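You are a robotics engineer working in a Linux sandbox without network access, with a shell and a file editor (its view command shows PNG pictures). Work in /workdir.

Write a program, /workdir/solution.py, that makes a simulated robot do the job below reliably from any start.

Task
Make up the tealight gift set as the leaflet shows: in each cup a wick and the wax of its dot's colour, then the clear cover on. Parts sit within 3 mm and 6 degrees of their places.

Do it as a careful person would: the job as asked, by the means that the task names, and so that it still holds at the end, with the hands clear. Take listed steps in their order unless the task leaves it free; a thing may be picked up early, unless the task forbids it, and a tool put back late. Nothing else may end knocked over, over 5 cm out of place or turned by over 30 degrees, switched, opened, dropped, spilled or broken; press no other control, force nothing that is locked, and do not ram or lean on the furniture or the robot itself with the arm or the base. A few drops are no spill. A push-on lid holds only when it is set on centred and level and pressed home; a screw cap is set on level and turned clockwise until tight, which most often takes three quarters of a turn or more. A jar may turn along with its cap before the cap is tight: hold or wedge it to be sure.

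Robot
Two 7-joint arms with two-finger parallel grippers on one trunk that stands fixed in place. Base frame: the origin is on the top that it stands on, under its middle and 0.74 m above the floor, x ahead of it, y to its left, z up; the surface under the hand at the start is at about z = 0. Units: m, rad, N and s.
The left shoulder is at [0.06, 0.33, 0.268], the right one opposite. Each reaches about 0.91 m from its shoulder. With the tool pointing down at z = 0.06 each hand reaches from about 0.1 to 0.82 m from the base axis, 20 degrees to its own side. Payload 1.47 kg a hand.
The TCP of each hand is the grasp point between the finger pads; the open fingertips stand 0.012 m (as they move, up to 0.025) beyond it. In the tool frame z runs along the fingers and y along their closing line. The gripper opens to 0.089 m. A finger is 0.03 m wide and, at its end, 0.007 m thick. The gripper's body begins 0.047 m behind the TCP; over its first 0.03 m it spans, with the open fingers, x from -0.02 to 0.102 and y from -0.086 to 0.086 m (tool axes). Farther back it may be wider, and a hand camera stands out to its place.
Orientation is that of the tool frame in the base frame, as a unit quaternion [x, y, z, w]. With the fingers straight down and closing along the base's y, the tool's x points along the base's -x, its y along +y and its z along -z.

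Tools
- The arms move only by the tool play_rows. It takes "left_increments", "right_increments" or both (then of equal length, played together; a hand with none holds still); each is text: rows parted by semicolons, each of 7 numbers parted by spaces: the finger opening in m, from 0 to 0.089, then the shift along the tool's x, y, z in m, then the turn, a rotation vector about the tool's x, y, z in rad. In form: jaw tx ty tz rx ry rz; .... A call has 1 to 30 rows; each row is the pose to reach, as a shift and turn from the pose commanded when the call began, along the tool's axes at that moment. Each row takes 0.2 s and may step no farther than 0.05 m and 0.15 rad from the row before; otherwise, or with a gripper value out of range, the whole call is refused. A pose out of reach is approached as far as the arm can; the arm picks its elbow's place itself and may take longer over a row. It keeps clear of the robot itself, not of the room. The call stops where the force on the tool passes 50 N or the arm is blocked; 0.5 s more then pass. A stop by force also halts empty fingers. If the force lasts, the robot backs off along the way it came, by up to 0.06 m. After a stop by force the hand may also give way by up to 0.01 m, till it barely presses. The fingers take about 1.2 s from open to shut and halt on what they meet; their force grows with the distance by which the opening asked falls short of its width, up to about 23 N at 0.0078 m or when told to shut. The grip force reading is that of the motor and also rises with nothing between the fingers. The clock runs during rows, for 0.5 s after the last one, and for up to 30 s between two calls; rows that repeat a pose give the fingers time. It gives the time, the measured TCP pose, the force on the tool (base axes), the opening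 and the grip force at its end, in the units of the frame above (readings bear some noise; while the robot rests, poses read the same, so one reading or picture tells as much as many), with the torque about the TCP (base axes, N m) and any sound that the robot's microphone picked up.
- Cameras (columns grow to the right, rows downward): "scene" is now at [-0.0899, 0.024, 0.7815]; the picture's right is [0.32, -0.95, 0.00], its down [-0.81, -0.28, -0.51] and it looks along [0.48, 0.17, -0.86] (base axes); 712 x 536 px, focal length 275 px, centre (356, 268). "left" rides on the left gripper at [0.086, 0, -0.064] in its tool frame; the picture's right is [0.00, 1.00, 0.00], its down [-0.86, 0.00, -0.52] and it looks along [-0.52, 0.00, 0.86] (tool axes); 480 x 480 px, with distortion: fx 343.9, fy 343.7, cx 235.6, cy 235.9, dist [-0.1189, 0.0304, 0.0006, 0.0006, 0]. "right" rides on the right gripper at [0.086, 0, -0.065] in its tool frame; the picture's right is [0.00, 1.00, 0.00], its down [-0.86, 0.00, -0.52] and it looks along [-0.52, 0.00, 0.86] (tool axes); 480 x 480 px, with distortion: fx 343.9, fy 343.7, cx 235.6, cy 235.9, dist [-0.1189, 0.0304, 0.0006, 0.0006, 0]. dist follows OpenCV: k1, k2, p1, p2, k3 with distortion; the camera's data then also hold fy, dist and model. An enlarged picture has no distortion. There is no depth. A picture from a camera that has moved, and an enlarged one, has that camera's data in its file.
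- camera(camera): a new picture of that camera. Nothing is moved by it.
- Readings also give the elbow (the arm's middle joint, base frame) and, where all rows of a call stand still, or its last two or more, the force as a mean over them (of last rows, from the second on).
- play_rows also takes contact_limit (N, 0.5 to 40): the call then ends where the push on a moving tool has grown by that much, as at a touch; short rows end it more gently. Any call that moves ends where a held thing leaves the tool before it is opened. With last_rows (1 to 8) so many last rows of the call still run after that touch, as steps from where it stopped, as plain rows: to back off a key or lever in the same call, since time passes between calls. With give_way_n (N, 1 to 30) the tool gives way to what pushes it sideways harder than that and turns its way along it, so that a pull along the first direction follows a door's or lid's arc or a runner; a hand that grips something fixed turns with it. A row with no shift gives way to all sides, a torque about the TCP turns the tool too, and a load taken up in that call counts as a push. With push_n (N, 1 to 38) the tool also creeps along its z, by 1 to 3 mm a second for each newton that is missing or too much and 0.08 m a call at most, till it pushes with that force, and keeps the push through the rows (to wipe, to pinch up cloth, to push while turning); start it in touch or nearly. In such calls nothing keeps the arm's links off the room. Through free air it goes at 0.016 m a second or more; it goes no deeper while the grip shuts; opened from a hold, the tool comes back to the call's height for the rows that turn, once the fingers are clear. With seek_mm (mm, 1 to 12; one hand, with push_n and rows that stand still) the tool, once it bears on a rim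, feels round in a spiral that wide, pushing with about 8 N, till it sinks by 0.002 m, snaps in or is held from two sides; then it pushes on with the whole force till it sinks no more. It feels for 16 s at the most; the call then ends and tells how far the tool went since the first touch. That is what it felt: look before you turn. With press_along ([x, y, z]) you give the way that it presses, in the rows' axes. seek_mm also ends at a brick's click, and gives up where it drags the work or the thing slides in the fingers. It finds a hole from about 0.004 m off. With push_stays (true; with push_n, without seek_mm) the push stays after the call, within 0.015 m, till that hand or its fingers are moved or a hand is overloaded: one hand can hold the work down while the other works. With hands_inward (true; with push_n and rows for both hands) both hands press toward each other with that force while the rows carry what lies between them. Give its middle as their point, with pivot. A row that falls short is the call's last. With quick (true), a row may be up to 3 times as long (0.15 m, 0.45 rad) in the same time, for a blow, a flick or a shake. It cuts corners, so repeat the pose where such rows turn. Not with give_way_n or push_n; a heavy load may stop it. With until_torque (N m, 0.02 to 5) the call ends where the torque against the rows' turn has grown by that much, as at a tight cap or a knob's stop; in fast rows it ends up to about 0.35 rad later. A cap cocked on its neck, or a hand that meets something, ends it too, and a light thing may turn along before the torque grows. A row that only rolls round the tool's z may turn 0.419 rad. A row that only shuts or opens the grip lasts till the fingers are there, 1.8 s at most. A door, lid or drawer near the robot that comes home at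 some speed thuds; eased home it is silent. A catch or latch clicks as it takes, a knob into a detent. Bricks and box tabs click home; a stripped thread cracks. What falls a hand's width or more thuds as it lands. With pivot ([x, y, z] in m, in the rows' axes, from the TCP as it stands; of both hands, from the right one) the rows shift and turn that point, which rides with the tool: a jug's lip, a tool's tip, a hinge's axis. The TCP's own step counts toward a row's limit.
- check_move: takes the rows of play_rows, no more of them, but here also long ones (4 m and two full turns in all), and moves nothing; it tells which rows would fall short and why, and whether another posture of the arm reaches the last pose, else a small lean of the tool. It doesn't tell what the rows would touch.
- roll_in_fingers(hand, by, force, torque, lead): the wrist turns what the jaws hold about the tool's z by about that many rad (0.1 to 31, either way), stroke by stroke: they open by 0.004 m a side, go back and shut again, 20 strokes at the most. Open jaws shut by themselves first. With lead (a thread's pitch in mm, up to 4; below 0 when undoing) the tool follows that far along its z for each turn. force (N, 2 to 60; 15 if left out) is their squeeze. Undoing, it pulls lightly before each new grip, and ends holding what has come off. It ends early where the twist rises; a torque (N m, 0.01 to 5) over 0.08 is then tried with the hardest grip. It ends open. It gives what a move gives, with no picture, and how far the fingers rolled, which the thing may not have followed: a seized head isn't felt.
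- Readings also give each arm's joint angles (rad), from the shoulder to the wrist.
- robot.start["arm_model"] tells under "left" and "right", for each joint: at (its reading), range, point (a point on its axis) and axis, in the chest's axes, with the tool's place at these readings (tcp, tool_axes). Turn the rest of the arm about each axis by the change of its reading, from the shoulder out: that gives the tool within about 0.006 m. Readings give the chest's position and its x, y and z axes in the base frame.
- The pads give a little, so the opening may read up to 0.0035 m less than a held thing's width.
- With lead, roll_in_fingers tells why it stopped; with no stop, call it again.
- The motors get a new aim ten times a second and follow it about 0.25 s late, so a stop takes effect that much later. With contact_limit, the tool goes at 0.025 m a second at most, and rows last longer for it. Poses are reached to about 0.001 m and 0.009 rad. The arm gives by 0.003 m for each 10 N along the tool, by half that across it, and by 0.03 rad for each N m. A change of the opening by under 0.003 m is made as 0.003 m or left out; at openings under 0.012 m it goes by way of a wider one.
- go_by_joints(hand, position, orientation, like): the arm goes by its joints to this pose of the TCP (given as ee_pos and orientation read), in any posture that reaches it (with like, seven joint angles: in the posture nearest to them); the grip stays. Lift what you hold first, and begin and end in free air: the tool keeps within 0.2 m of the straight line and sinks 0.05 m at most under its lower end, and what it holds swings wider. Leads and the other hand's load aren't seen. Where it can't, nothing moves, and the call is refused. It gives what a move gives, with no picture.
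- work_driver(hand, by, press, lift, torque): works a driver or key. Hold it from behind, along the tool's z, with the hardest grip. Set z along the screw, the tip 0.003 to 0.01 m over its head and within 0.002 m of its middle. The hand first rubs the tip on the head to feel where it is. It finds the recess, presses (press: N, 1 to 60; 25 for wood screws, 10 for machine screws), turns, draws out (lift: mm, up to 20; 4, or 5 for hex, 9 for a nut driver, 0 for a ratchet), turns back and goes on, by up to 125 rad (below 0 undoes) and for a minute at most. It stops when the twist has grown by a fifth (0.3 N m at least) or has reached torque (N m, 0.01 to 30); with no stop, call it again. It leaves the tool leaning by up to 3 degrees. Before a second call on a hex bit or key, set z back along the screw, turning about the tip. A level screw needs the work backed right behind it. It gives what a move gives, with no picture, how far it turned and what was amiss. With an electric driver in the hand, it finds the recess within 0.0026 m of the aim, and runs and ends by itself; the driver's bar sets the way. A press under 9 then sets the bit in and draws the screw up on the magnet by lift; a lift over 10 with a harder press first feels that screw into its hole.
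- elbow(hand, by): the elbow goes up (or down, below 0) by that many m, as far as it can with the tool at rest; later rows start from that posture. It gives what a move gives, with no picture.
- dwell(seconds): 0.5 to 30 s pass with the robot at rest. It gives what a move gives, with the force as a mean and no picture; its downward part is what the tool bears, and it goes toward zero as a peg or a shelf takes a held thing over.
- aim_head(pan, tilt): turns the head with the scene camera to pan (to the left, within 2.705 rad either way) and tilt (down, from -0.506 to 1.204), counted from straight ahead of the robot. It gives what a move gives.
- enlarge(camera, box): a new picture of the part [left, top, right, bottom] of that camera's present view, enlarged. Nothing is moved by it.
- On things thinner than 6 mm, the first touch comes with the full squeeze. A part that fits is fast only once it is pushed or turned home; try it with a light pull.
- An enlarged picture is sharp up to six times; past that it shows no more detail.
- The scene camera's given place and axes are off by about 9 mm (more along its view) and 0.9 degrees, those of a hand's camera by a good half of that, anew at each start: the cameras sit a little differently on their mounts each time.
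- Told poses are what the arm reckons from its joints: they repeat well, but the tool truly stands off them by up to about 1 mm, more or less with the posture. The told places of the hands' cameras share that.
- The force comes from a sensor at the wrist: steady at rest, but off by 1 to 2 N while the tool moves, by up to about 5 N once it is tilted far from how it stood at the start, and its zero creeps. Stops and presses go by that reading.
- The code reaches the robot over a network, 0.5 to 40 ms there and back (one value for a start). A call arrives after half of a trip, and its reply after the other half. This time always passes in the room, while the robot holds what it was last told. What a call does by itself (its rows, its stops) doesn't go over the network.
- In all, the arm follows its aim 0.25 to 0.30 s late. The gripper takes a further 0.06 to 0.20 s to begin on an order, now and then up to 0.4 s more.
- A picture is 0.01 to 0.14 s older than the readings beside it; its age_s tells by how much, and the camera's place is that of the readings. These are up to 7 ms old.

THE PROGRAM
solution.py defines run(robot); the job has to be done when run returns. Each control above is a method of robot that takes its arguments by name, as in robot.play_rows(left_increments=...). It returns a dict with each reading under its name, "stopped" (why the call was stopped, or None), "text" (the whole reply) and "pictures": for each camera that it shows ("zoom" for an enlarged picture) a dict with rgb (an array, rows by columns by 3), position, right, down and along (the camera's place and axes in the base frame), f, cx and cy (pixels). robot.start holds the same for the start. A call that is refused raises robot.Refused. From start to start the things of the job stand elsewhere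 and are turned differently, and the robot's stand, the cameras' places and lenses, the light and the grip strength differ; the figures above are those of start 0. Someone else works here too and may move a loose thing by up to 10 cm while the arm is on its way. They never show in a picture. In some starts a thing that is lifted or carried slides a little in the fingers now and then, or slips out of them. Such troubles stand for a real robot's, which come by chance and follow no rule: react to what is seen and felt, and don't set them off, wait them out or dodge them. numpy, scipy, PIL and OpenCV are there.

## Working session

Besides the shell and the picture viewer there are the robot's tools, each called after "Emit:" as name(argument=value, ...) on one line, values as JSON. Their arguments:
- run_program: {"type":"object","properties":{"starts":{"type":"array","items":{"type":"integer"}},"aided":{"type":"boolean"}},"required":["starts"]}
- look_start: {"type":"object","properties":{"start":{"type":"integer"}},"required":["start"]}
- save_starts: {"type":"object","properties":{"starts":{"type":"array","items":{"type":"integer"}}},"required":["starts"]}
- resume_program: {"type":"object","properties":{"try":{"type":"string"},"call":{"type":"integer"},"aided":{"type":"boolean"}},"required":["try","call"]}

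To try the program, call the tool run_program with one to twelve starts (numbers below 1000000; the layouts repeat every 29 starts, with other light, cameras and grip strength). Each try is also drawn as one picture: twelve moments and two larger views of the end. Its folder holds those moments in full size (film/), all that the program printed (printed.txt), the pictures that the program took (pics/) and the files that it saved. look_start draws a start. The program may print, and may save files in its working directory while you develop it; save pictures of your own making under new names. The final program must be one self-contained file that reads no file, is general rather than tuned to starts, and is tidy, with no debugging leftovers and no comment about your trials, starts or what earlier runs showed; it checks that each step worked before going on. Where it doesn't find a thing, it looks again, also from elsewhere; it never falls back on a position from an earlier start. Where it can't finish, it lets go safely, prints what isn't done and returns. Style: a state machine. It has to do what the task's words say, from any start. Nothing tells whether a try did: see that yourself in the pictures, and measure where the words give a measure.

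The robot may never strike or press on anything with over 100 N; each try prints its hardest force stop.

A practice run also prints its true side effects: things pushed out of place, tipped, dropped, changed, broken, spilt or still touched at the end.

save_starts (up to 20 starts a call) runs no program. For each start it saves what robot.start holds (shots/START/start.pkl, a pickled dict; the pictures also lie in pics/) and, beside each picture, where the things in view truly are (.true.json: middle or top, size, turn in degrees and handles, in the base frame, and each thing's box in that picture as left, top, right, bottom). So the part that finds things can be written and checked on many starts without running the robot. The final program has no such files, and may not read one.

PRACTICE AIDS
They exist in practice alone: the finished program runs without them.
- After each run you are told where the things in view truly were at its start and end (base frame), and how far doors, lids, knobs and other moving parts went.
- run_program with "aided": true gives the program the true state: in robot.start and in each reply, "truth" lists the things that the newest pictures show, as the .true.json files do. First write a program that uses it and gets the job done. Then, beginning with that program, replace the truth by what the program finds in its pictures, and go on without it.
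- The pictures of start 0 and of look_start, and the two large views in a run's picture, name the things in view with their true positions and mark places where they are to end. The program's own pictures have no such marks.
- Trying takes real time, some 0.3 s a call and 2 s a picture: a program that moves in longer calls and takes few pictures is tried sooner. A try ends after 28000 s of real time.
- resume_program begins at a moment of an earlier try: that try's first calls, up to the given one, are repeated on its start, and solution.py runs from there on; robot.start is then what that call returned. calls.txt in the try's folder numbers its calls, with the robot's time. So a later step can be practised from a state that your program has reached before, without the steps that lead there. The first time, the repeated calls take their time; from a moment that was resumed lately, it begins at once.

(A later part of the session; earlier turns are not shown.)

```bash
cd /workdir && wc -l src/*.py dev/*.py && cat src/a_head.py src/b_view.py src/c_holder.py
```

```text
   147 src/a_head.py
   184 src/b_view.py
   115 src/c_holder.py
   185 src/d_parts.py
   122 src/e_edges.py
    79 src/f_wicks.py
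   191 src/g_room.py
   125 src/k_arm.py
   274 src/l_plan.py
   393 src/m_machine.py
    41 dev/base.py
     7 dev/build.py
   158 dev/collect.py
     8 dev/data.py
    19 dev/dbg.py
    57 dev/kin.py
    12 dev/mont.py
    12 dev/show.py
  1815 dev/sol.py
    62 dev/spy.py
    20 dev/summ.py
     9 dev/t1.py
    38 dev/t2.py
    38 dev/t3.py
   108 dev/t4.py
     4 dev/t5.py
    17 dev/tc.py
    29 dev/tc2.py
    27 dev/tcal.py
    20 dev/tcam.py
    13 dev/tcup.py
    25 dev/tf.py
    22 dev/tfo.py
    33 dev/tg.py
    18 dev/th.py
    30 dev/theld.py
    17 dev/tp.py
    50 dev/tplan.py
    27 dev/tr.py
    19 dev/tslide.py
    44 dev/tstock.py
    25 dev/tw.py
    19 dev/tw2.py
    14 dev/tw3.py
    13 dev/twall.py
    17 dev/twick.py
    39 dev/vis.py
    73 dev/x1.py
  4814 total
"""Makes up the tealight gift set: four cups, four wicks, four waxes, then the clear cover.

The left hand does the work and finds everything with its own camera, whose mount is
calibrated on the holder. Lengths are in metres, in the base frame unless noted.
"""
from collections import Counter
from copy import copy
from dataclasses import dataclass, field, replace
from functools import cached_property, partial
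from itertools import combinations, product

import cv2
import numpy as np
from scipy import ndimage
from scipy.optimize import least_squares
from scipy.spatial.transform import Rotation

UP = np.array([0.0, 0.0, 1.0])

# Holder, in its own frame: x along the row of pockets, the dots on the -y side.
POCKET_X = 0.051 * (np.arange(4) - 1.5)
POCKET_RADIUS, POCKET_EDGE, POCKET_FLOOR = 0.0211, 0.0223, 0.016
DOT_Y, DOT_RADIUS, DOT_TOP = -0.0344, 0.0065, 0.016
BASE_OUTLINE, LEDGE_TOP = (0.110, -0.0418, 0.0319), 0.015
PLATFORM_OUTLINE, PLATFORM_TOP = (0.102, -0.024, 0.024), 0.0236

# Parts: half width and height. A wax goes by the name of its colour.
WAXES = ("pink", "purple", "teal", "cream")
SIZES = {"cup": (0.0202, 0.019), "wick": (0.0075, 0.038), "cover": (0.0268, 0.046),
         **{colour: (0.018, 0.024) for colour in WAXES}}
CUP_MOUTH, CUP_THROAT, CUP_FLOOR, CHAMFER = 0.0193, 0.0186, 0.003, 0.001
STEM_RADIUS, DISC_HEIGHT, COLLAR_RADIUS, COLLAR_TOP, HOLE_RADIUS = 0.0012, 0.0011, 0.00175, 0.005, 0.002
COVER_HALF_LENGTH, LABEL_HALF_LENGTH = 0.1045, 0.025
BOARD_TOP = 0.009

WORK_AREA = np.array([[0.05, -0.40], [0.64, 0.80]])


# ---------------------------------------------------------------- geometry

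def unit(v):
    return v / np.maximum(np.linalg.norm(v, axis=-1, keepdims=True), 1e-12)


def wrap(angle):
    return (angle + np.pi) % (2 * np.pi) - np.pi


def rot(axis, angle):
    v = np.zeros(np.shape(angle) + (3,))
    v[..., "xyz".index(axis)] = angle
    return Rotation.from_rotvec(v).as_matrix()


def turn(rotvec):
    return Rotation.from_rotvec(rotvec).as_matrix()


def grid(*ranges):
    return np.stack(np.meshgrid(*ranges, indexing="ij"), -1).reshape(-1, len(ranges))


def circle(centre, radius, count):
    """Points and tangents of a level circle."""
    a = np.linspace(0, 2 * np.pi, count, endpoint=False)
    return centre + radius * np.c_[np.cos(a), np.sin(a), 0 * a], np.c_[-np.sin(a), np.cos(a), 0 * a]


def segment(a, b, count):
    a, b = np.array(a, float), np.array(b, float)
    return a + (b - a) * np.linspace(0.06, 0.94, count)[:, None], np.tile(unit(b - a), (count, 1))


def rectangle(half_x, y0, y1, z):
    c = [(-half_x, y0, z), (half_x, y0, z), (half_x, y1, z), (-half_x, y1, z)]
    return join(segment(c[i], c[(i + 1) % 4], 12 if i % 2 else 28) for i in range(4))


def join(curves):
    return tuple(np.concatenate(part) for part in zip(*curves))


def frame_of(pose):
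    """Origin and axes of a flat thing at the pose (x, y, yaw), or (x, y, yaw, z)."""
    cos, sin = np.cos(pose[2]), np.sin(pose[2])
    return np.array([pose[0], pose[1], sum(pose[3:])]), np.array([[cos, -sin, 0], [sin, cos, 0], [0, 0, 1]])


def placed(pose, points):
    origin, axes = frame_of(pose)
    return np.asarray(points) @ axes.T + origin


def local(pose, points):
    origin, axes = frame_of(pose)
    return (points - origin) @ axes


def upright_along(axis):
    """The least turn that takes UP to each axis."""
    tilt = np.arccos(np.clip(axis[..., 2:], -1, 1))
    return turn(unit(np.cross(UP, axis) + [1e-9, 0, 0]) * tilt)


def tilted(tilts, count):
    """Axes of a part at each tilt, toward `count` directions."""
    tilt, way = grid(tilts, np.linspace(0, 2 * np.pi, count, endpoint=False)).T
    return upright_along(np.c_[np.sin(tilt) * np.cos(way), np.sin(tilt) * np.sin(way), np.cos(tilt)])


@dataclass(eq=False)
class Part:
    """A part's pose: the middle of its underside, and axes with z its up and x the cover's length."""
    kind: str
    foot: np.ndarray
    axes: np.ndarray = field(default_factory=lambda: np.eye(3))
    score: float = 0.0

    @property
    def up(self):
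        return self.axes[:, 2]

    @property
    def tilt(self):
        return np.arccos(np.clip(self.up[2], -1, 1))

    @property
    def top(self):
        return self.foot + self.up * SIZES[self.kind][1]

    @property
    def middle(self):
        return (self.foot + self.top) / 2

    def out_of(self, place, axes):
        """The same part, taken from the frame (place, axes) into the frame that this is given in."""
        return replace(self, foot=place + axes @ self.foot, axes=axes @ self.axes)

    def into(self, place, axes):
        return replace(self, foot=(self.foot - place) @ axes, axes=axes.T @ self.axes)


def foot_height(kind, rise):
    """Height of the foot over a part's lowest point; `rise` is the upward share of its axis."""
    radius, height = SIZES[kind]
    lean = np.sqrt(np.maximum(1 - rise ** 2, 0))
    return np.maximum(radius * lean, (STEM_RADIUS if kind == "wick" else radius) * lean - height * rise)


# ---------------------------------------------------------------- pictures

CAMERA_PLACE = np.array([0.086, 0, -0.0645])
CAMERA_AXES = rot("y", -0.5434) @ rot("z", np.pi / 2)
PALENESS = np.float32([-6, -6, 3])


class View:
    """A picture of the hand camera, with the tool's told pose. `mount` is the shared correction of the camera's seat."""

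    def __init__(self, picture, place, axes, mount):
        self.rgb, self.mount = picture["rgb"], mount
        self.told_place, self.told_axes = place + axes @ CAMERA_PLACE, axes @ CAMERA_AXES
        self.focal = np.array([picture["f"], picture.get("fy", picture["f"])], float)
        self.middle = np.array([picture["cx"], picture["cy"]], float)
        self.dist = np.array(picture.get("dist", np.zeros(5)), float)
        self.size = np.array(self.rgb.shape[1::-1])

    @property
    def place(self):
        return self.told_place + self.told_axes @ self.mount[:3]

    @property
    def axes(self):
        return self.told_axes @ turn(self.mount[3:])

    def within(self, place, axes):
        """The same view, with its camera given in the frame (place, axes)."""
        view = copy(self)
        view.told_place, view.told_axes = (self.told_place - place) @ axes, axes.T @ self.told_axes
        return view

    def without(self, points):
        """The same view, with the hull of these points counted as hidden."""
        view = copy(self)
        hull = cv2.convexHull(self.project(points).astype(np.int32))
        view.open = cv2.fillConvexPoly(self.open.copy(), hull, 0)
        return view

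    def whole(self):
        """The same view, with nothing counted as hidden."""
        view = copy(self)
        view.open = np.ones_like(self.open)
        return view

    @cached_property
    def tones(self):
        """Per pixel log R/G and log G/B, which shadows leave alone, and log brightness."""
        r, g, b = cv2.split(np.log(cv2.GaussianBlur(self.rgb.astype(np.float32), (0, 0), 0.7) + 4))
        return cv2.merge([r - g, g - b, (r + g + b) / 3])

    @cached_property
    def warmth(self):
        return self.tones[..., 0] + self.tones[..., 1]

    @cached_property
    def tint(self):
        """About 0 for wood, cork, grey and cream; high for pink and purple, low for teal."""
        return self.tones[..., 0] - 0.6 * self.tones[..., 1]

    @cached_property
    def light(self):
        return self.tones[..., 2].copy()

    @cached_property
    def paleness(self):
        return self.tones @ PALENESS

    @cached_property
    def hues(self):
        return hue_of(self.tones)

    def project(self, points):
        q = (points - self.place) @ self.axes
        xy = np.clip(q[..., :2] / np.maximum(q[..., 2:], 1e-3), -1.3, 1.3)
        if self.dist.any():
            k1, k2, p1, p2, k3 = self.dist
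            x, y = xy[..., 0], xy[..., 1]
            r = x * x + y * y
            gain = 1 + r * (k1 + r * (k2 + r * k3))
            xy = np.stack([x * gain + 2 * p1 * x * y + p2 * (r + 2 * x * x),
                           y * gain + 2 * p2 * x * y + p1 * (r + 2 * y * y)], -1)
        return xy * self.focal + self.middle

    def on_level(self, pixels, z):
        """Where the pixels' rays meet the level z."""
        matrix = np.array([[self.focal[0], 0, self.middle[0]], [0, self.focal[1], self.middle[1]], [0, 0, 1]])
        xy = cv2.undistortPoints(np.array(pixels, float).reshape(-1, 1, 2), matrix, self.dist).reshape(-1, 2)
        rays = np.c_[xy, np.ones(len(xy))] @ self.axes.T
        return self.place + rays * (z - self.place[2]) / np.minimum(rays[:, 2:], -1e-3)

    def scale(self, point):
        """Pixels per metre at a point."""
        return self.focal[0] / max((point - self.place) @ self.axes[:, 2], 0.02)

    @cached_property
    def table_scale(self):
        return self.scale(self.on_level(self.size / 2, 0.015)[0])

    def shows(self, pixels):
        return sample(self.open, pixels) > 0.99

    @cached_property
    def open(self):
        """1 where the scene shows, 0 where the black gripper may be in the way."""
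        dark = (cv2.blur(self.rgb.max(2), (5, 5)) < 62).astype(np.uint8)
        disc = round_kernel(self.focal[0] / 31)
        return 1 - cv2.dilate(cv2.morphologyEx(dark, cv2.MORPH_OPEN, disc), disc).astype(np.float32)


def round_kernel(size):
    return cv2.getStructuringElement(cv2.MORPH_ELLIPSE, (int(size) | 1, int(size) | 1))


def hue_of(tones):
    """Index into WAXES of the strong colour that each tone shows, or -1."""
    u, v = tones[..., 0], tones[..., 1]
    return np.select([u < -0.2, (v < -0.07) & (u > 0.1) & (u + v > 0.03), (v < -0.1) & (u > 0.08)],
                     [2, 0, 1], -1).astype(np.int8)


def sample(image, pixels):
    """Bilinear reading of an image, 0 outside it."""
    flat = np.asarray(pixels, np.float32).reshape(-1, 2)
    width = 1024
    padded = np.zeros((len(flat) // width + 1, width, 2), np.float32)
    padded.reshape(-1, 2)[:len(flat)] = flat
    values = cv2.remap(image, padded, None, cv2.INTER_LINEAR).reshape((-1,) + image.shape[2:])
    return values[:len(flat)].reshape(np.shape(pixels)[:-1] + image.shape[2:])


EDGE_GAIN = np.array([2.0, 2.0, 1.0])


def normals(view, points, tangents):
    """A curve's pixels, and its normals there: outward for a loop that runs anticlockwise as seen."""
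    pixels = view.project(points)
    along = unit(view.project(points + 1e-4 * tangents) - pixels)
    return pixels, along[..., ::-1] * [-1, 1]


def nearest_edges(view, points, tangents, reach):
    """The strongest edge within `reach` (m) across a curve: its pixels, normals and which are sound."""
    pixels, across = normals(view, points, tangents)
    span = max(reach * view.scale(points.mean(0)), 1.75) + 1
    steps = np.arange(-span, span + 0.01, 0.25)
    probes = pixels[:, None] + across[:, None] * steps[:, None]
    slope = ndimage.gaussian_filter1d(sample(view.tones, probes), 2.5, axis=1, order=1, mode="nearest")
    strength = 4 * np.linalg.norm(slope * EDGE_GAIN, axis=2)
    peak = strength[:, 3:-3].argmax(1) + 3
    before, at, after = (strength[np.arange(len(peak)), peak + k] for k in (-1, 0, 1))
    offset = steps[peak] + 0.125 * np.clip((before - after) / (before - 2 * at + after - 1e-9), -1, 1)
    sound = (at > 0.015) & (at >= before) & (at >= after) & view.shows(probes[:, [0, -1]]).all(1)
    return pixels + across * offset[:, None], across, sound


def fit_edges(views, curves, guess, reaches, stiffness):
    """Fits the parameters of curves(parameters, view) to the edges in the views; `stiffness` draws them to zero.

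    Returns them with the share of the visible curve that lies on an edge.
    """
    x, prior, share = np.array(guess, float), np.diag(np.square(stiffness)), 0.0
    for reach in reaches if views else ():
        found = []
        for view in views:
            points, tangents, visible = curves(x, view)
            pixels, across, sound = nearest_edges(view, points, tangents, reach)
            seen = visible & view.shows(view.project(points))
            found.append((pixels, across, sound & seen, seen, view.scale(points.mean(0))))

        def misses(y):
            return np.concatenate([((view.project(curves(y, view)[0]) - pixels) * across).sum(1)[used] / scale
                                   for view, (pixels, across, used, _, scale) in zip(views, found)]) * 1000

        miss, step = misses(x), np.zeros(len(x))
        slope = np.column_stack([(misses(x + nudge) - miss) / 1e-5 for nudge in 1e-5 * np.eye(len(x))])
        for _ in range(10):
            weighted = slope.T / (1 + ((miss + slope @ step) / max(0.15, 250 * reach)) ** 2)
            step = -np.linalg.solve(weighted @ slope + prior + 9 * np.eye(len(x)), weighted @ miss + prior @ x)
        x = x + step
        share = (np.abs(misses(x)) < 0.35).sum() / max(sum(f[3].sum() for f in found), 1)
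    return x, share


# ---------------------------------------------------------------- the holder

DOTS = np.array([(x, DOT_Y, DOT_TOP) for x in POCKET_X])
POCKETS = np.array([(x, 0, POCKET_EDGE) for x in POCKET_X])


def coloured_dots(view):
    """The strongly coloured spots of a dot's size, as (hue index, point on the ledge's level)."""
    spots = []
    for hue in range(3):
        _, _, stats, middles = cv2.connectedComponentsWithStats((view.hues == hue).astype(np.uint8))
        for area, middle in zip(stats[1:, 4], middles[1:]):
            if area >= 15:
                point, right, below = view.on_level(middle + [[0, 0], [1, 0], [0, 1]], DOT_TOP)
                if 0.45 < area * np.cross(below - point, right - point)[2] / (np.pi * DOT_RADIUS ** 2) < 1.9:
                    spots.append((hue, point))
    return spots


def holder_likeness(view, pose):
    """How well a view shows four dots on a grey strip with the grey platform behind it, up to 1."""
    grey = [(x, DOT_Y, LEDGE_TOP) for x in (-0.1, -0.063, -0.051, -0.039, 0, 0.039, 0.051, 0.063, 0.1)]
    grey += [(x, y, PLATFORM_TOP) for x in (-0.1, -0.051, 0, 0.051, 0.1) for y in (-0.02, 0.02)]
    pixels = view.project(placed(pose, np.vstack([DOTS, grey])))
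    if not view.shows(pixels[:4]).all():
        return 0.0
    tones = sample(view.tones, pixels)
    strip = np.median(tones[4:13], 0)
    marked = np.linalg.norm(tones[:4] - strip, axis=1) > 0.18
    plain = (np.linalg.norm(tones[4:, :2] - strip[:2], axis=1) < 0.11)[view.shows(pixels[4:])]
    colours = len(set(hue_of(tones[:4])))
    return float(marked.all() and colours == 4 and np.abs(strip[:2]).sum() < 0.4) * plain.sum() / max(len(plain), 12)


def holder_guesses(view):
    """Poses of the holder that the dots in one view speak for, as (likeness, pose), best first."""
    guesses = []
    for (hue_a, a), (hue_b, b) in combinations(coloured_dots(view), 2):
        for i, j in product(range(4), repeat=2):
            gap = POCKET_X[j] - POCKET_X[i]
            if hue_a != hue_b and abs(gap) > 0.06 and abs(np.linalg.norm(b - a) / abs(gap) - 1) < 0.1:
                yaw = np.arctan2(*((b - a) / gap)[1::-1])
                pose = np.r_[((a + b - rot("z", yaw) @ (DOTS[i] + DOTS[j])) / 2)[:2], yaw]
                guesses.append((holder_likeness(view, pose), pose))
    return sorted((g for g in guesses if g[0] > 0.55), key=lambda g: -g[0])


def find_holder(views):
    """The pose that most views agree on, or None."""
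    guesses = [g for view in views for g in holder_guesses(view)[:3]]

    def support(guess):
        return guess[0] + sum(score for score, pose in guesses if np.linalg.norm(pose[:2] - guess[1][:2]) < 0.02
                              and abs(wrap(pose[2] - guess[1][2])) < 0.2)

    return max(guesses, key=support)[1] if guesses else None


def holder_curves(empty):
    """Points and tangents of the holder's edges in its own frame, given its empty pockets."""
    return join([circle(POCKETS[i], POCKET_RADIUS, 40) for i in empty] + [circle(dot, DOT_RADIUS, 24) for dot in DOTS]
                + [rectangle(*BASE_OUTLINE, LEDGE_TOP), rectangle(*PLATFORM_OUTLINE, PLATFORM_TOP)])


def track_holder(views, pose, empty, reach=0.0025):
    """The holder's pose (x, y, yaw, z) near a known one, and the share of its edges that was found."""
    points, tangents = holder_curves(empty)
    for i in set(range(4)) - set(empty):
        filling = placed(pose, np.vstack([circle([POCKET_X[i], 0, z], 0.022, 12)[0] for z in (0.023, 0.04)]))
        views = [view.without(filling) for view in views]

    def curves(x, _):
        return placed(x, points), tangents @ rot("z", x[2]).T, np.ones(len(points), bool)

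    return fit_edges(views, curves, pose, (reach, 0.0012, 0.0006, 0.0005), [0, 0, 0, 300])


def finger_curves(opening):
    """Points and tangents of the fingers' outlines, in the tool frame."""
    lines = (((0.015, 0.003, 0.0016), (0.015, 0.006, 0.0016)), ((0.015, 0.0073, 0.005), (0.015, 0.0073, 0.014)),
             ((-0.015, 0.0001, 0.007), (-0.015, 0.0001, 0.019)), ((0.012, 0, 0.0016), (-0.01, 0, 0.0016)))
    return join(segment(*((x, side * (opening / 2 + y), fingertip(opening) - z) for x, y, z in line), 80)
                for side, line in product((-1, 1), lines))


def calibrate(views, fingers, opening, mount, pose):
    """Fits the camera's mount (in place) and the holder's pose to views of the empty holder and one of the fingers."""
    spots = []
    for view in views:
        for _, point in coloured_dots(view):
            gaps = np.linalg.norm(placed(pose, DOTS) - point, axis=1)
            if gaps.min() < 0.023:
                spots.append((view, gaps.argmin(), view.project(point)))
    if len(spots) < 8:
        return pose, 0.0
    stiffness = np.r_[0, 0, 0, np.full(3, 1 / 0.006), np.full(3, 1 / 0.015)]

    def dot_misses(x):
        mount[:] = x[3:]
        dots = placed(x[:3], DOTS)
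        return np.r_[np.arcsinh(np.concatenate([view.project(dots[i]) - pixel for view, i, pixel in spots])), stiffness * x]

    def curves(x, view):
        mount[:] = x[3:]
        points, tangents = finger_shape if view is fingers else (placed(x[:3], shape[0]), shape[1] @ rot("z", x[2]).T)
        return points, tangents, np.ones(len(points), bool)

    shape, finger_shape = holder_curves(range(4)), finger_curves(opening)
    x = least_squares(dot_misses, np.r_[pose, np.zeros(6)], x_scale=1e-2).x
    x, _ = fit_edges(views, curves, x, (0.002, 0.001), stiffness)
    x, share = fit_edges([*views, fingers], curves, x, (0.002, 0.001, 0.0007), stiffness)
    mount[:] = x[3:]
    return x[:3], share
```

```bash
cd /workdir && cat src/d_parts.py src/e_edges.py
```

```text
# ---------------------------------------------------------------- finding cups and waxes

MAP_STEP = 0.0025
RANDOM = np.random.default_rng(0)


def table_cells(area, step=MAP_STEP):
    """A grid of table points (x, y) over the area [low corner, high corner]."""
    return np.stack(np.meshgrid(*(np.arange(a, b, step) for a, b in area.T), indexing="ij"), -1)


def flatten(view, image, cells, z):
    """An image of the view laid onto the level z, and where that is seen."""
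    pixels = view.project(np.dstack([cells, np.full(cells.shape[:2], z)]))
    return sample(image, pixels), view.shows(pixels)


def mosaic(views, images, cells, z, wanted=True):
    """The mean of the views' images laid onto the level z; 0 where no view sees it."""
    total, count = np.zeros((2,) + cells.shape[:2], np.float32)
    for view, image in zip(views, images):
        corners = view.on_level(grid([0, view.size[0]], [0, view.size[1]]), z)[:, :2]
        near = wanted & ((cells >= corners.min(0)) & (cells <= corners.max(0))).all(2)
        pixels = view.project(np.c_[cells[near], np.full(near.sum(), z)])
        seen = view.shows(pixels)
        total[near] += sample(image, pixels) * seen
        count[near] += seen
    return total / np.maximum(count, 1)


def peaks(scores, cells, spacing, least, count):
    best = (scores >= least) & (scores == ndimage.maximum_filter(scores, int(spacing / MAP_STEP) | 1))
    found = []
    for point in cells[best][np.argsort(-scores[best])]:
        if len(found) < count and all(np.linalg.norm(point - other) > spacing / 2 for other in found):
            found.append(point)
    return found


def evidence(view, kind):
    """An image that rises by 1 or more from the table to a part of this kind."""
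    if kind in WAXES[:3]:
        return view.tint / (-0.25 if kind == "teal" else 0.25)
    return view.warmth / -0.14


def round_spots(views, kind, area, count):
    """Table points where the views show a round patch that may be this kind of part."""
    cells = table_cells(area)
    radius = SIZES[kind][0]
    inner, outer = (radius - 0.008, radius + (0.007 if kind == "cup" else 0.012))
    total, weight = np.zeros((2,) + cells.shape[:2])
    for view in views:
        image = (view.hues == WAXES.index(kind)).astype(np.float32) if kind in WAXES[:3] else evidence(view, kind)
        flat, seen = flatten(view, image, cells, 0.023)
        if kind not in WAXES[:3]:
            seen &= np.abs(flatten(view, view.tint, cells, 0.023)[0]) < 0.2
        flat = np.where(seen, flat, np.nan)
        for way in circle(0, 1, 12)[0][:, :2] / MAP_STEP:
            inside, outside = (ndimage.shift(flat, np.round(-way * r), order=0, cval=np.nan) for r in (inner, outer))
            known = np.isfinite(inside + outside)
            total += np.where(known, np.clip(inside - outside, -1, 1), 0)
            weight += known
    return peaks(total / (weight + 4), cells, 0.03, 0.35, count)


def rims(kind, feet, axes, eye, count=24):
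    """Points, tangents and visibility of the upper and lower rim of cylinders, each rim as far as it is outline."""
    radius, height = SIZES[kind]
    outward, along = (v @ axes.transpose(0, 2, 1) for v in circle(0, 1, count))
    up = axes[:, None, :, 2]
    low = feet[:, None] + radius * outward + CHAMFER * up
    high = low + (height - CHAMFER - (kind in WAXES) * CHAMFER) * up
    side_seen = ((eye - low) * outward).sum(2) > 0
    return ((high, along, side_seen != (((eye - high) * up).sum(2) > 0)),
            (low, along, side_seen != (((eye - low) * up).sum(2) < 0)))


def outline_contrast(view, image, kind, feet, axes, gap):
    """Sum of the evidence's fall across each pose's outline, and the number of points seen."""
    high, low = rims(kind, feet, axes, view.place)
    if kind == "cup":
        facing = ((view.place - high[0][:, :1]) * axes[:, None, :, 2]).sum(2) > 0.03
        points, tangents, visible = high[0], high[1], np.broadcast_to(facing, high[2].shape)
    else:
        points, tangents, visible = (np.concatenate(pair, 1) for pair in zip(high, low))
    pixels, across = normals(view, points, tangents)
    across *= np.sign(((pixels - pixels.mean(1, keepdims=True)) * across).sum(2, keepdims=True))
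    across *= gap * view.scale(feet[0])
    seen = visible & view.shows(pixels + across)
    fall = np.clip(sample(image, pixels - across) - sample(image, pixels + across), -1, 2.5)
    fall = np.where(fall > 1, 0.9 + 0.1 * fall, fall)
    if kind not in WAXES[:3]:
        fall *= np.abs(sample(view.tint, pixels - 2 * across)) < 0.2
    return (fall * seen).sum(1), seen.sum(1)


def hole_darkness(view, feet, axes):
    """How clearly a wax's hole shows in the middle of its top, from 0 to 1; and whether it is in sight."""
    tops = feet + axes[:, :, 2] * SIZES["cream"][1]
    ring = view.project(tops[:, None] + circle(0, 0.006, 6)[0] @ axes.transpose(0, 2, 1))
    depth = sample(view.light, ring).min(1) - sample(view.light, view.project(tops))
    seen = view.shows(ring).all(1) & ((unit(view.place - tops) * axes[:, :, 2]).sum(1) > 0.3)
    return np.clip(depth / 0.6, 0, 1) * seen, seen


def blotchiness(views, part):
    """How uneven the light is over a part's top: low for a wax, high for the mirror inside a cup."""
    rings = np.array([circle(UP * SIZES[part.kind][1], r, 24)[0] for r in np.arange(0.005, 0.0151, 0.002)])
    steps = []
    for view in views:
        pixels = view.project(rings @ part.axes.T + part.foot)
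        if view.shows(pixels).all() and unit(view.place - part.top) @ part.up > 0.4:
            steps.append(np.abs(np.diff(sample(view.light, pixels), 2, axis=0)).mean())
    return np.median(steps) if steps else np.nan


def colour_at(views, point):
    """The name of the colour that the views show round a point; cream stands for any pale one."""
    pixels = [view.project(circle(point, 0.004, 8)[0]) for view in views]
    tones = np.concatenate([sample(view.tones, p)[view.shows(p)] for view, p in zip(views, pixels)])
    return WAXES[hue_of(np.median(tones, 0))] if len(tones) else None


def afloat(kind, feet, axes):
    """By how much poses sink into the table or hang above a board."""
    lowest = feet[:, 2] - foot_height(kind, axes[:, 2, 2])
    return np.maximum(np.abs(lowest - BOARD_TOP / 2) - BOARD_TOP / 2 - 0.0015, 0)


def climb(kind, score, feet, axes, rounds, pivot=0.7):
    """Random search for the best pose. Each round is (sampling gap, shift, turn) and keeps the best few."""
    lever = SIZES[kind][1] * pivot
    for gap, shift, twist in rounds:
        best = np.argsort(-score(feet, axes, gap))[:12].repeat(30)
        noise = RANDOM.normal(size=(2, len(best), 3)) * RANDOM.random((len(best), 1))
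        noise[:, ::30] = 0
        held = feet[best] + axes[best, :, 2] * lever + noise[0] * shift
        axes = turn(noise[1] * twist) @ axes[best]
        feet = held - axes[:, :, 2] * lever
    scores = score(feet, axes, rounds[-1][0])
    return Part(kind, feet[scores.argmax()], axes[scores.argmax()], scores.max())


def resting(kind, spot, reach, step, axes, pivot):
    """Poses on the table or on a board, with the point `pivot` of the way up the axis near the spot."""
    offsets = grid(*[np.arange(-reach, reach + 1e-6, step)] * 2, [0, BOARD_TOP])
    feet = -axes[:, :, 2] * SIZES[kind][1] * pivot + np.r_[spot, 0]
    feet[:, 2] = foot_height(kind, axes[:, 2, 2])
    return (feet[:, None] + offsets).reshape(-1, 3), axes.repeat(len(offsets), 0)


def facing_views(views, spot):
    """The few views that show most of a spot."""
    ring = circle(np.r_[spot, 0.02], 0.025, 8)[0]
    shown = [view.shows(view.project(ring)).sum() * view.scale(ring[0]) ** 0.5 for view in views]
    return [views[i] for i in np.argsort(shown)[::-1][:4] if shown[i] > 0.3 * max(shown)]


def fit_round(views, kind, spot):
    """The pose of a loose cup or wax near a spot, with a score of about 1 for a sure find."""
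    views = facing_views(views, spot)
    if not views:
        return Part(kind, np.r_[spot, 0])
    images = [evidence(view, kind) for view in views]

    def score(feet, axes, gap):
        fall, seen = np.sum([outline_contrast(view, image, kind, feet, axes, gap)
                             for view, image in zip(views, images)], 0)
        total = fall / (np.maximum(seen, 36) + 4)
        if kind != "cup":
            dark, seen = np.sum([hole_darkness(view, feet, axes) for view in views], 0)
            total *= 1 - min(0.0004 / gap, 0.4) * (1 - dark / np.maximum(seen, 1))
        return total - 40 * afloat(kind, feet, axes) - 0.03 * np.sqrt(np.abs(1 - axes[:, 2, 2]))

    axes = np.concatenate([[np.eye(3)], tilted([0.4], 8), tilted([np.pi / 2], 12)])
    feet, axes = resting(kind, spot, 0.009, 0.003, axes, 1 if kind == "cup" else 0.5)
    rounds = [(0.004, 0.003, 0.2), (0.003, 0.002, 0.15), (0.002, 0.0015, 0.1), (0.0015, 0.001, 0.06),
              (0.001, 0.0007, 0.04), (0.001, 0.0005, 0.03), (0.001, 0.0003, 0.02)]
    part = climb(kind, score, feet, axes, rounds)
    if kind in WAXES and colour_at(views, part.middle + UP * 0.012) != kind:
        part.score = 0.0
    return part


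# ---------------------------------------------------------------- parts by their edges

def tube_sides(points, tangents, radius, eye):
    """The two outlines of a thin tube round a curve."""
    offset = radius * unit(np.cross(tangents, points - eye))
    return [(points + sign * offset, tangents, np.ones(points.shape[:-1], bool)) for sign in (1, -1)]


def part_curves(kind, feet, axes, eye):
    """Points, tangents and visibility of the edges that parts at these poses show to the eye."""
    radius, height = SIZES[kind]
    facing = (((eye - feet) * axes[:, :, 2]).sum(1) > height * (kind != "wick"))[:, None]

    def posed(curve, visible=True):
        points, tangents = (v @ axes.transpose(0, 2, 1) for v in curve)
        return points + feet[:, None], tangents, np.broadcast_to(visible, points.shape[:2])

    if kind == "cover":
        label = [segment((x, -radius, height), (x, radius, height), 16) for x in (-LABEL_HALF_LENGTH, LABEL_HALF_LENGTH)]
        return posed(join([rectangle(COVER_HALF_LENGTH, -radius, radius, height), *label]))
    if kind == "wick":
        def ring(level, ring_radius, count, whole=False):
            points, tangents, _ = posed(circle(UP * level, ring_radius, count))
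            return points, tangents, whole | (((eye - points) * (points - points.mean(1, keepdims=True))).sum(2) > 0)

        stem, tip = posed(segment(UP * COLLAR_TOP, UP * 0.02, 6)), posed((np.tile(UP * height, (4, 1)), np.tile(UP, (4, 1))))
        sideways = unit(np.cross(tip[1], tip[0] - eye))
        end = tip[0] - tip[1] * STEM_RADIUS + unit(np.cross(tip[0] - eye, sideways)) * STEM_RADIUS
        return join_rows([ring(DISC_HEIGHT, radius, 32, facing), ring(0, radius, 16, ~facing), ring(COLLAR_TOP, COLLAR_RADIUS, 12),
                          ring(DISC_HEIGHT, COLLAR_RADIUS, 12), (end, sideways, tip[2]), *tube_sides(*stem[:2], STEM_RADIUS, eye)])
    high, low = rims(kind, feet, axes, eye, 48)
    outward = unit(high[0] - high[0].mean(1, keepdims=True))
    if kind == "cup":
        mouth, throat = posed(circle(UP * height, CUP_MOUTH, 48)), posed(circle(UP * (height - CHAMFER), CUP_THROAT, 48))
        bevel_seen = ((eye - high[0]) * (0.65 * axes[:, None, :, 2] - outward)).sum(2, keepdims=True) > 0
        inner = np.where(bevel_seen, throat[0], mouth[0]), mouth[1], mouth[2] & facing
        return join_rows([(*high[:2], high[2] | facing), inner, low])
    side_seen = ((eye - high[0]) * outward).sum(2) > 0
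    bevel_seen = ((eye - high[0]) * (outward + axes[:, None, :, 2])).sum(2) > 0
    return join_rows([posed(circle(UP * height, radius - CHAMFER, 48), facing & (side_seen | ~bevel_seen)),
                      posed(circle(UP * height, HOLE_RADIUS, 16), facing), (*high[:2], bevel_seen), low])


def join_rows(curves):
    return tuple(np.concatenate(part, 1) for part in zip(*curves))


def edge_contrast(view, kind, feet, axes, gap):
    """Sum of the change of tone across each pose's edges, at most 1 a point, and the number of points seen."""
    points, tangents, visible = part_curves(kind, feet, axes, view.place)
    pixels, across = normals(view, points, tangents)
    across *= gap * view.scale(feet[0])
    seen = visible & view.shows(pixels)
    change = np.linalg.norm((sample(view.tones, pixels + across) - sample(view.tones, pixels - across)) * EDGE_GAIN, axis=2)
    return (np.tanh(change / 0.25) * seen).sum(1), seen.sum(1)


def nudged(part, x, pivot):
    """A part shifted by x[:3] and turned by x[3:] about a pivot."""
    twist = turn(x[3:])
    return replace(part, foot=pivot + x[:3] + twist @ (part.foot - pivot), axes=twist @ part.axes)


def refine(views, part, reaches, stiffness):
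    """A part's pose fitted to its edges; its score becomes the share of them that was found."""
    def curves(x, view):
        moved = nudged(part, x, part.top)
        return [v[0] for v in part_curves(part.kind, moved.foot[None], moved.axes[None], view.place)]

    x, share = fit_edges(views, curves, np.zeros(6), reaches, stiffness)
    return replace(nudged(part, x, part.top), score=share)


def edge_likeness(views, kind, feet, axes, gap):
    change, seen = np.sum([edge_contrast(view, kind, feet, axes, gap) for view in views], 0)
    return change / (seen + 8)


def refit(views, guess, shift, twist):
    """A part's pose by its edges alone, within about `shift` and `twist` of a guess."""
    def score(feet, axes, gap):
        strayed = np.linalg.norm(feet - guess.foot, axis=1) / shift + np.linalg.norm(axes[:, :, 2] - guess.up, axis=1) / twist
        return edge_likeness(views, guess.kind, feet, axes, gap) - 0.02 * strayed

    rounds = [(max(shift * k / 2, 0.0005), shift * k, twist * k) for k in (1, 0.6, 0.35, 0.2, 0.1)]
    found = climb(guess.kind, score, np.tile(guess.foot, (12, 1)), np.tile(guess.axes, (12, 1, 1)), rounds)
    fits = [refine(views, part, (0.0007, 0.0004, 0.0003), np.array([30, 30, 100, 2, 2, 2])) for part in (guess, found)]
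    return max(fits, key=lambda part: score(part.foot[None], part.axes[None], 0.0004)[0])


def level_shift(view, part, reach):
    """The level shift that best lays a part on its edges in one view, and how much like it the view then looks."""
    best = np.zeros(3)
    for step, gap in ((reach / 5, 0.001), (reach / 15, 0.0005), (reach / 50, 0.0004)):
        shifts = best + grid(*[np.arange(-5, 6) * step] * 2, [0])
        scores = edge_likeness([view], part.kind, part.foot + shifts, np.tile(part.axes, (len(shifts), 1, 1)), gap)
        best = shifts[(scores - 8 * np.linalg.norm(shifts, axis=1)).argmax()]
    return best, scores.max()


def fit_held(view, expected):
    """The pose of a part between the fingers, in the tool frame: it can only slide and swing in the pads' plane."""
    def scores(feet, axes, gap):
        strayed = np.linalg.norm((feet - expected.foot) * [2, 2, 1], axis=1) + 0.02 * np.linalg.norm(axes[:, :, 2] - expected.up, axis=1)
        return edge_likeness([view], expected.kind, feet, axes, gap) - 0.1 * np.sqrt(strayed / 0.01)

    steps = np.arange(-6, 6.1) * 0.0015
    swing = np.arange(-6, 6.1) * (0.02 if expected.kind == "cover" else 0.07)
    moves = grid(steps, [0], steps + 0.003, [0], swing, [0])
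    twists = turn(moves[:, 3:])
    rough = scores(expected.top + moves[:, :3] + twists @ (expected.foot - expected.top), twists @ expected.axes, 0.0008)
    stiffness = np.array([200, 1000, 100, 20, 5, 20] if expected.kind == "wick" else [30, 30, 30, 20, 1, 1])

    def best_of(starts):
        fits = [refine([view], part, (0.0008, 0.0004, 0.0003), stiffness) for part in starts]
        return max(fits, key=lambda part: scores(part.foot[None], part.axes[None], 0.0003)[0] + part.score / 2)

    part = best_of([expected] + [nudged(expected, moves[i], expected.top) for i in np.argsort(-rough)[:2]])
    ray = unit(part.top - view.place)
    return best_of(replace(part, foot=part.foot + ray * step) for step in (0, -0.003, 0.003))
```

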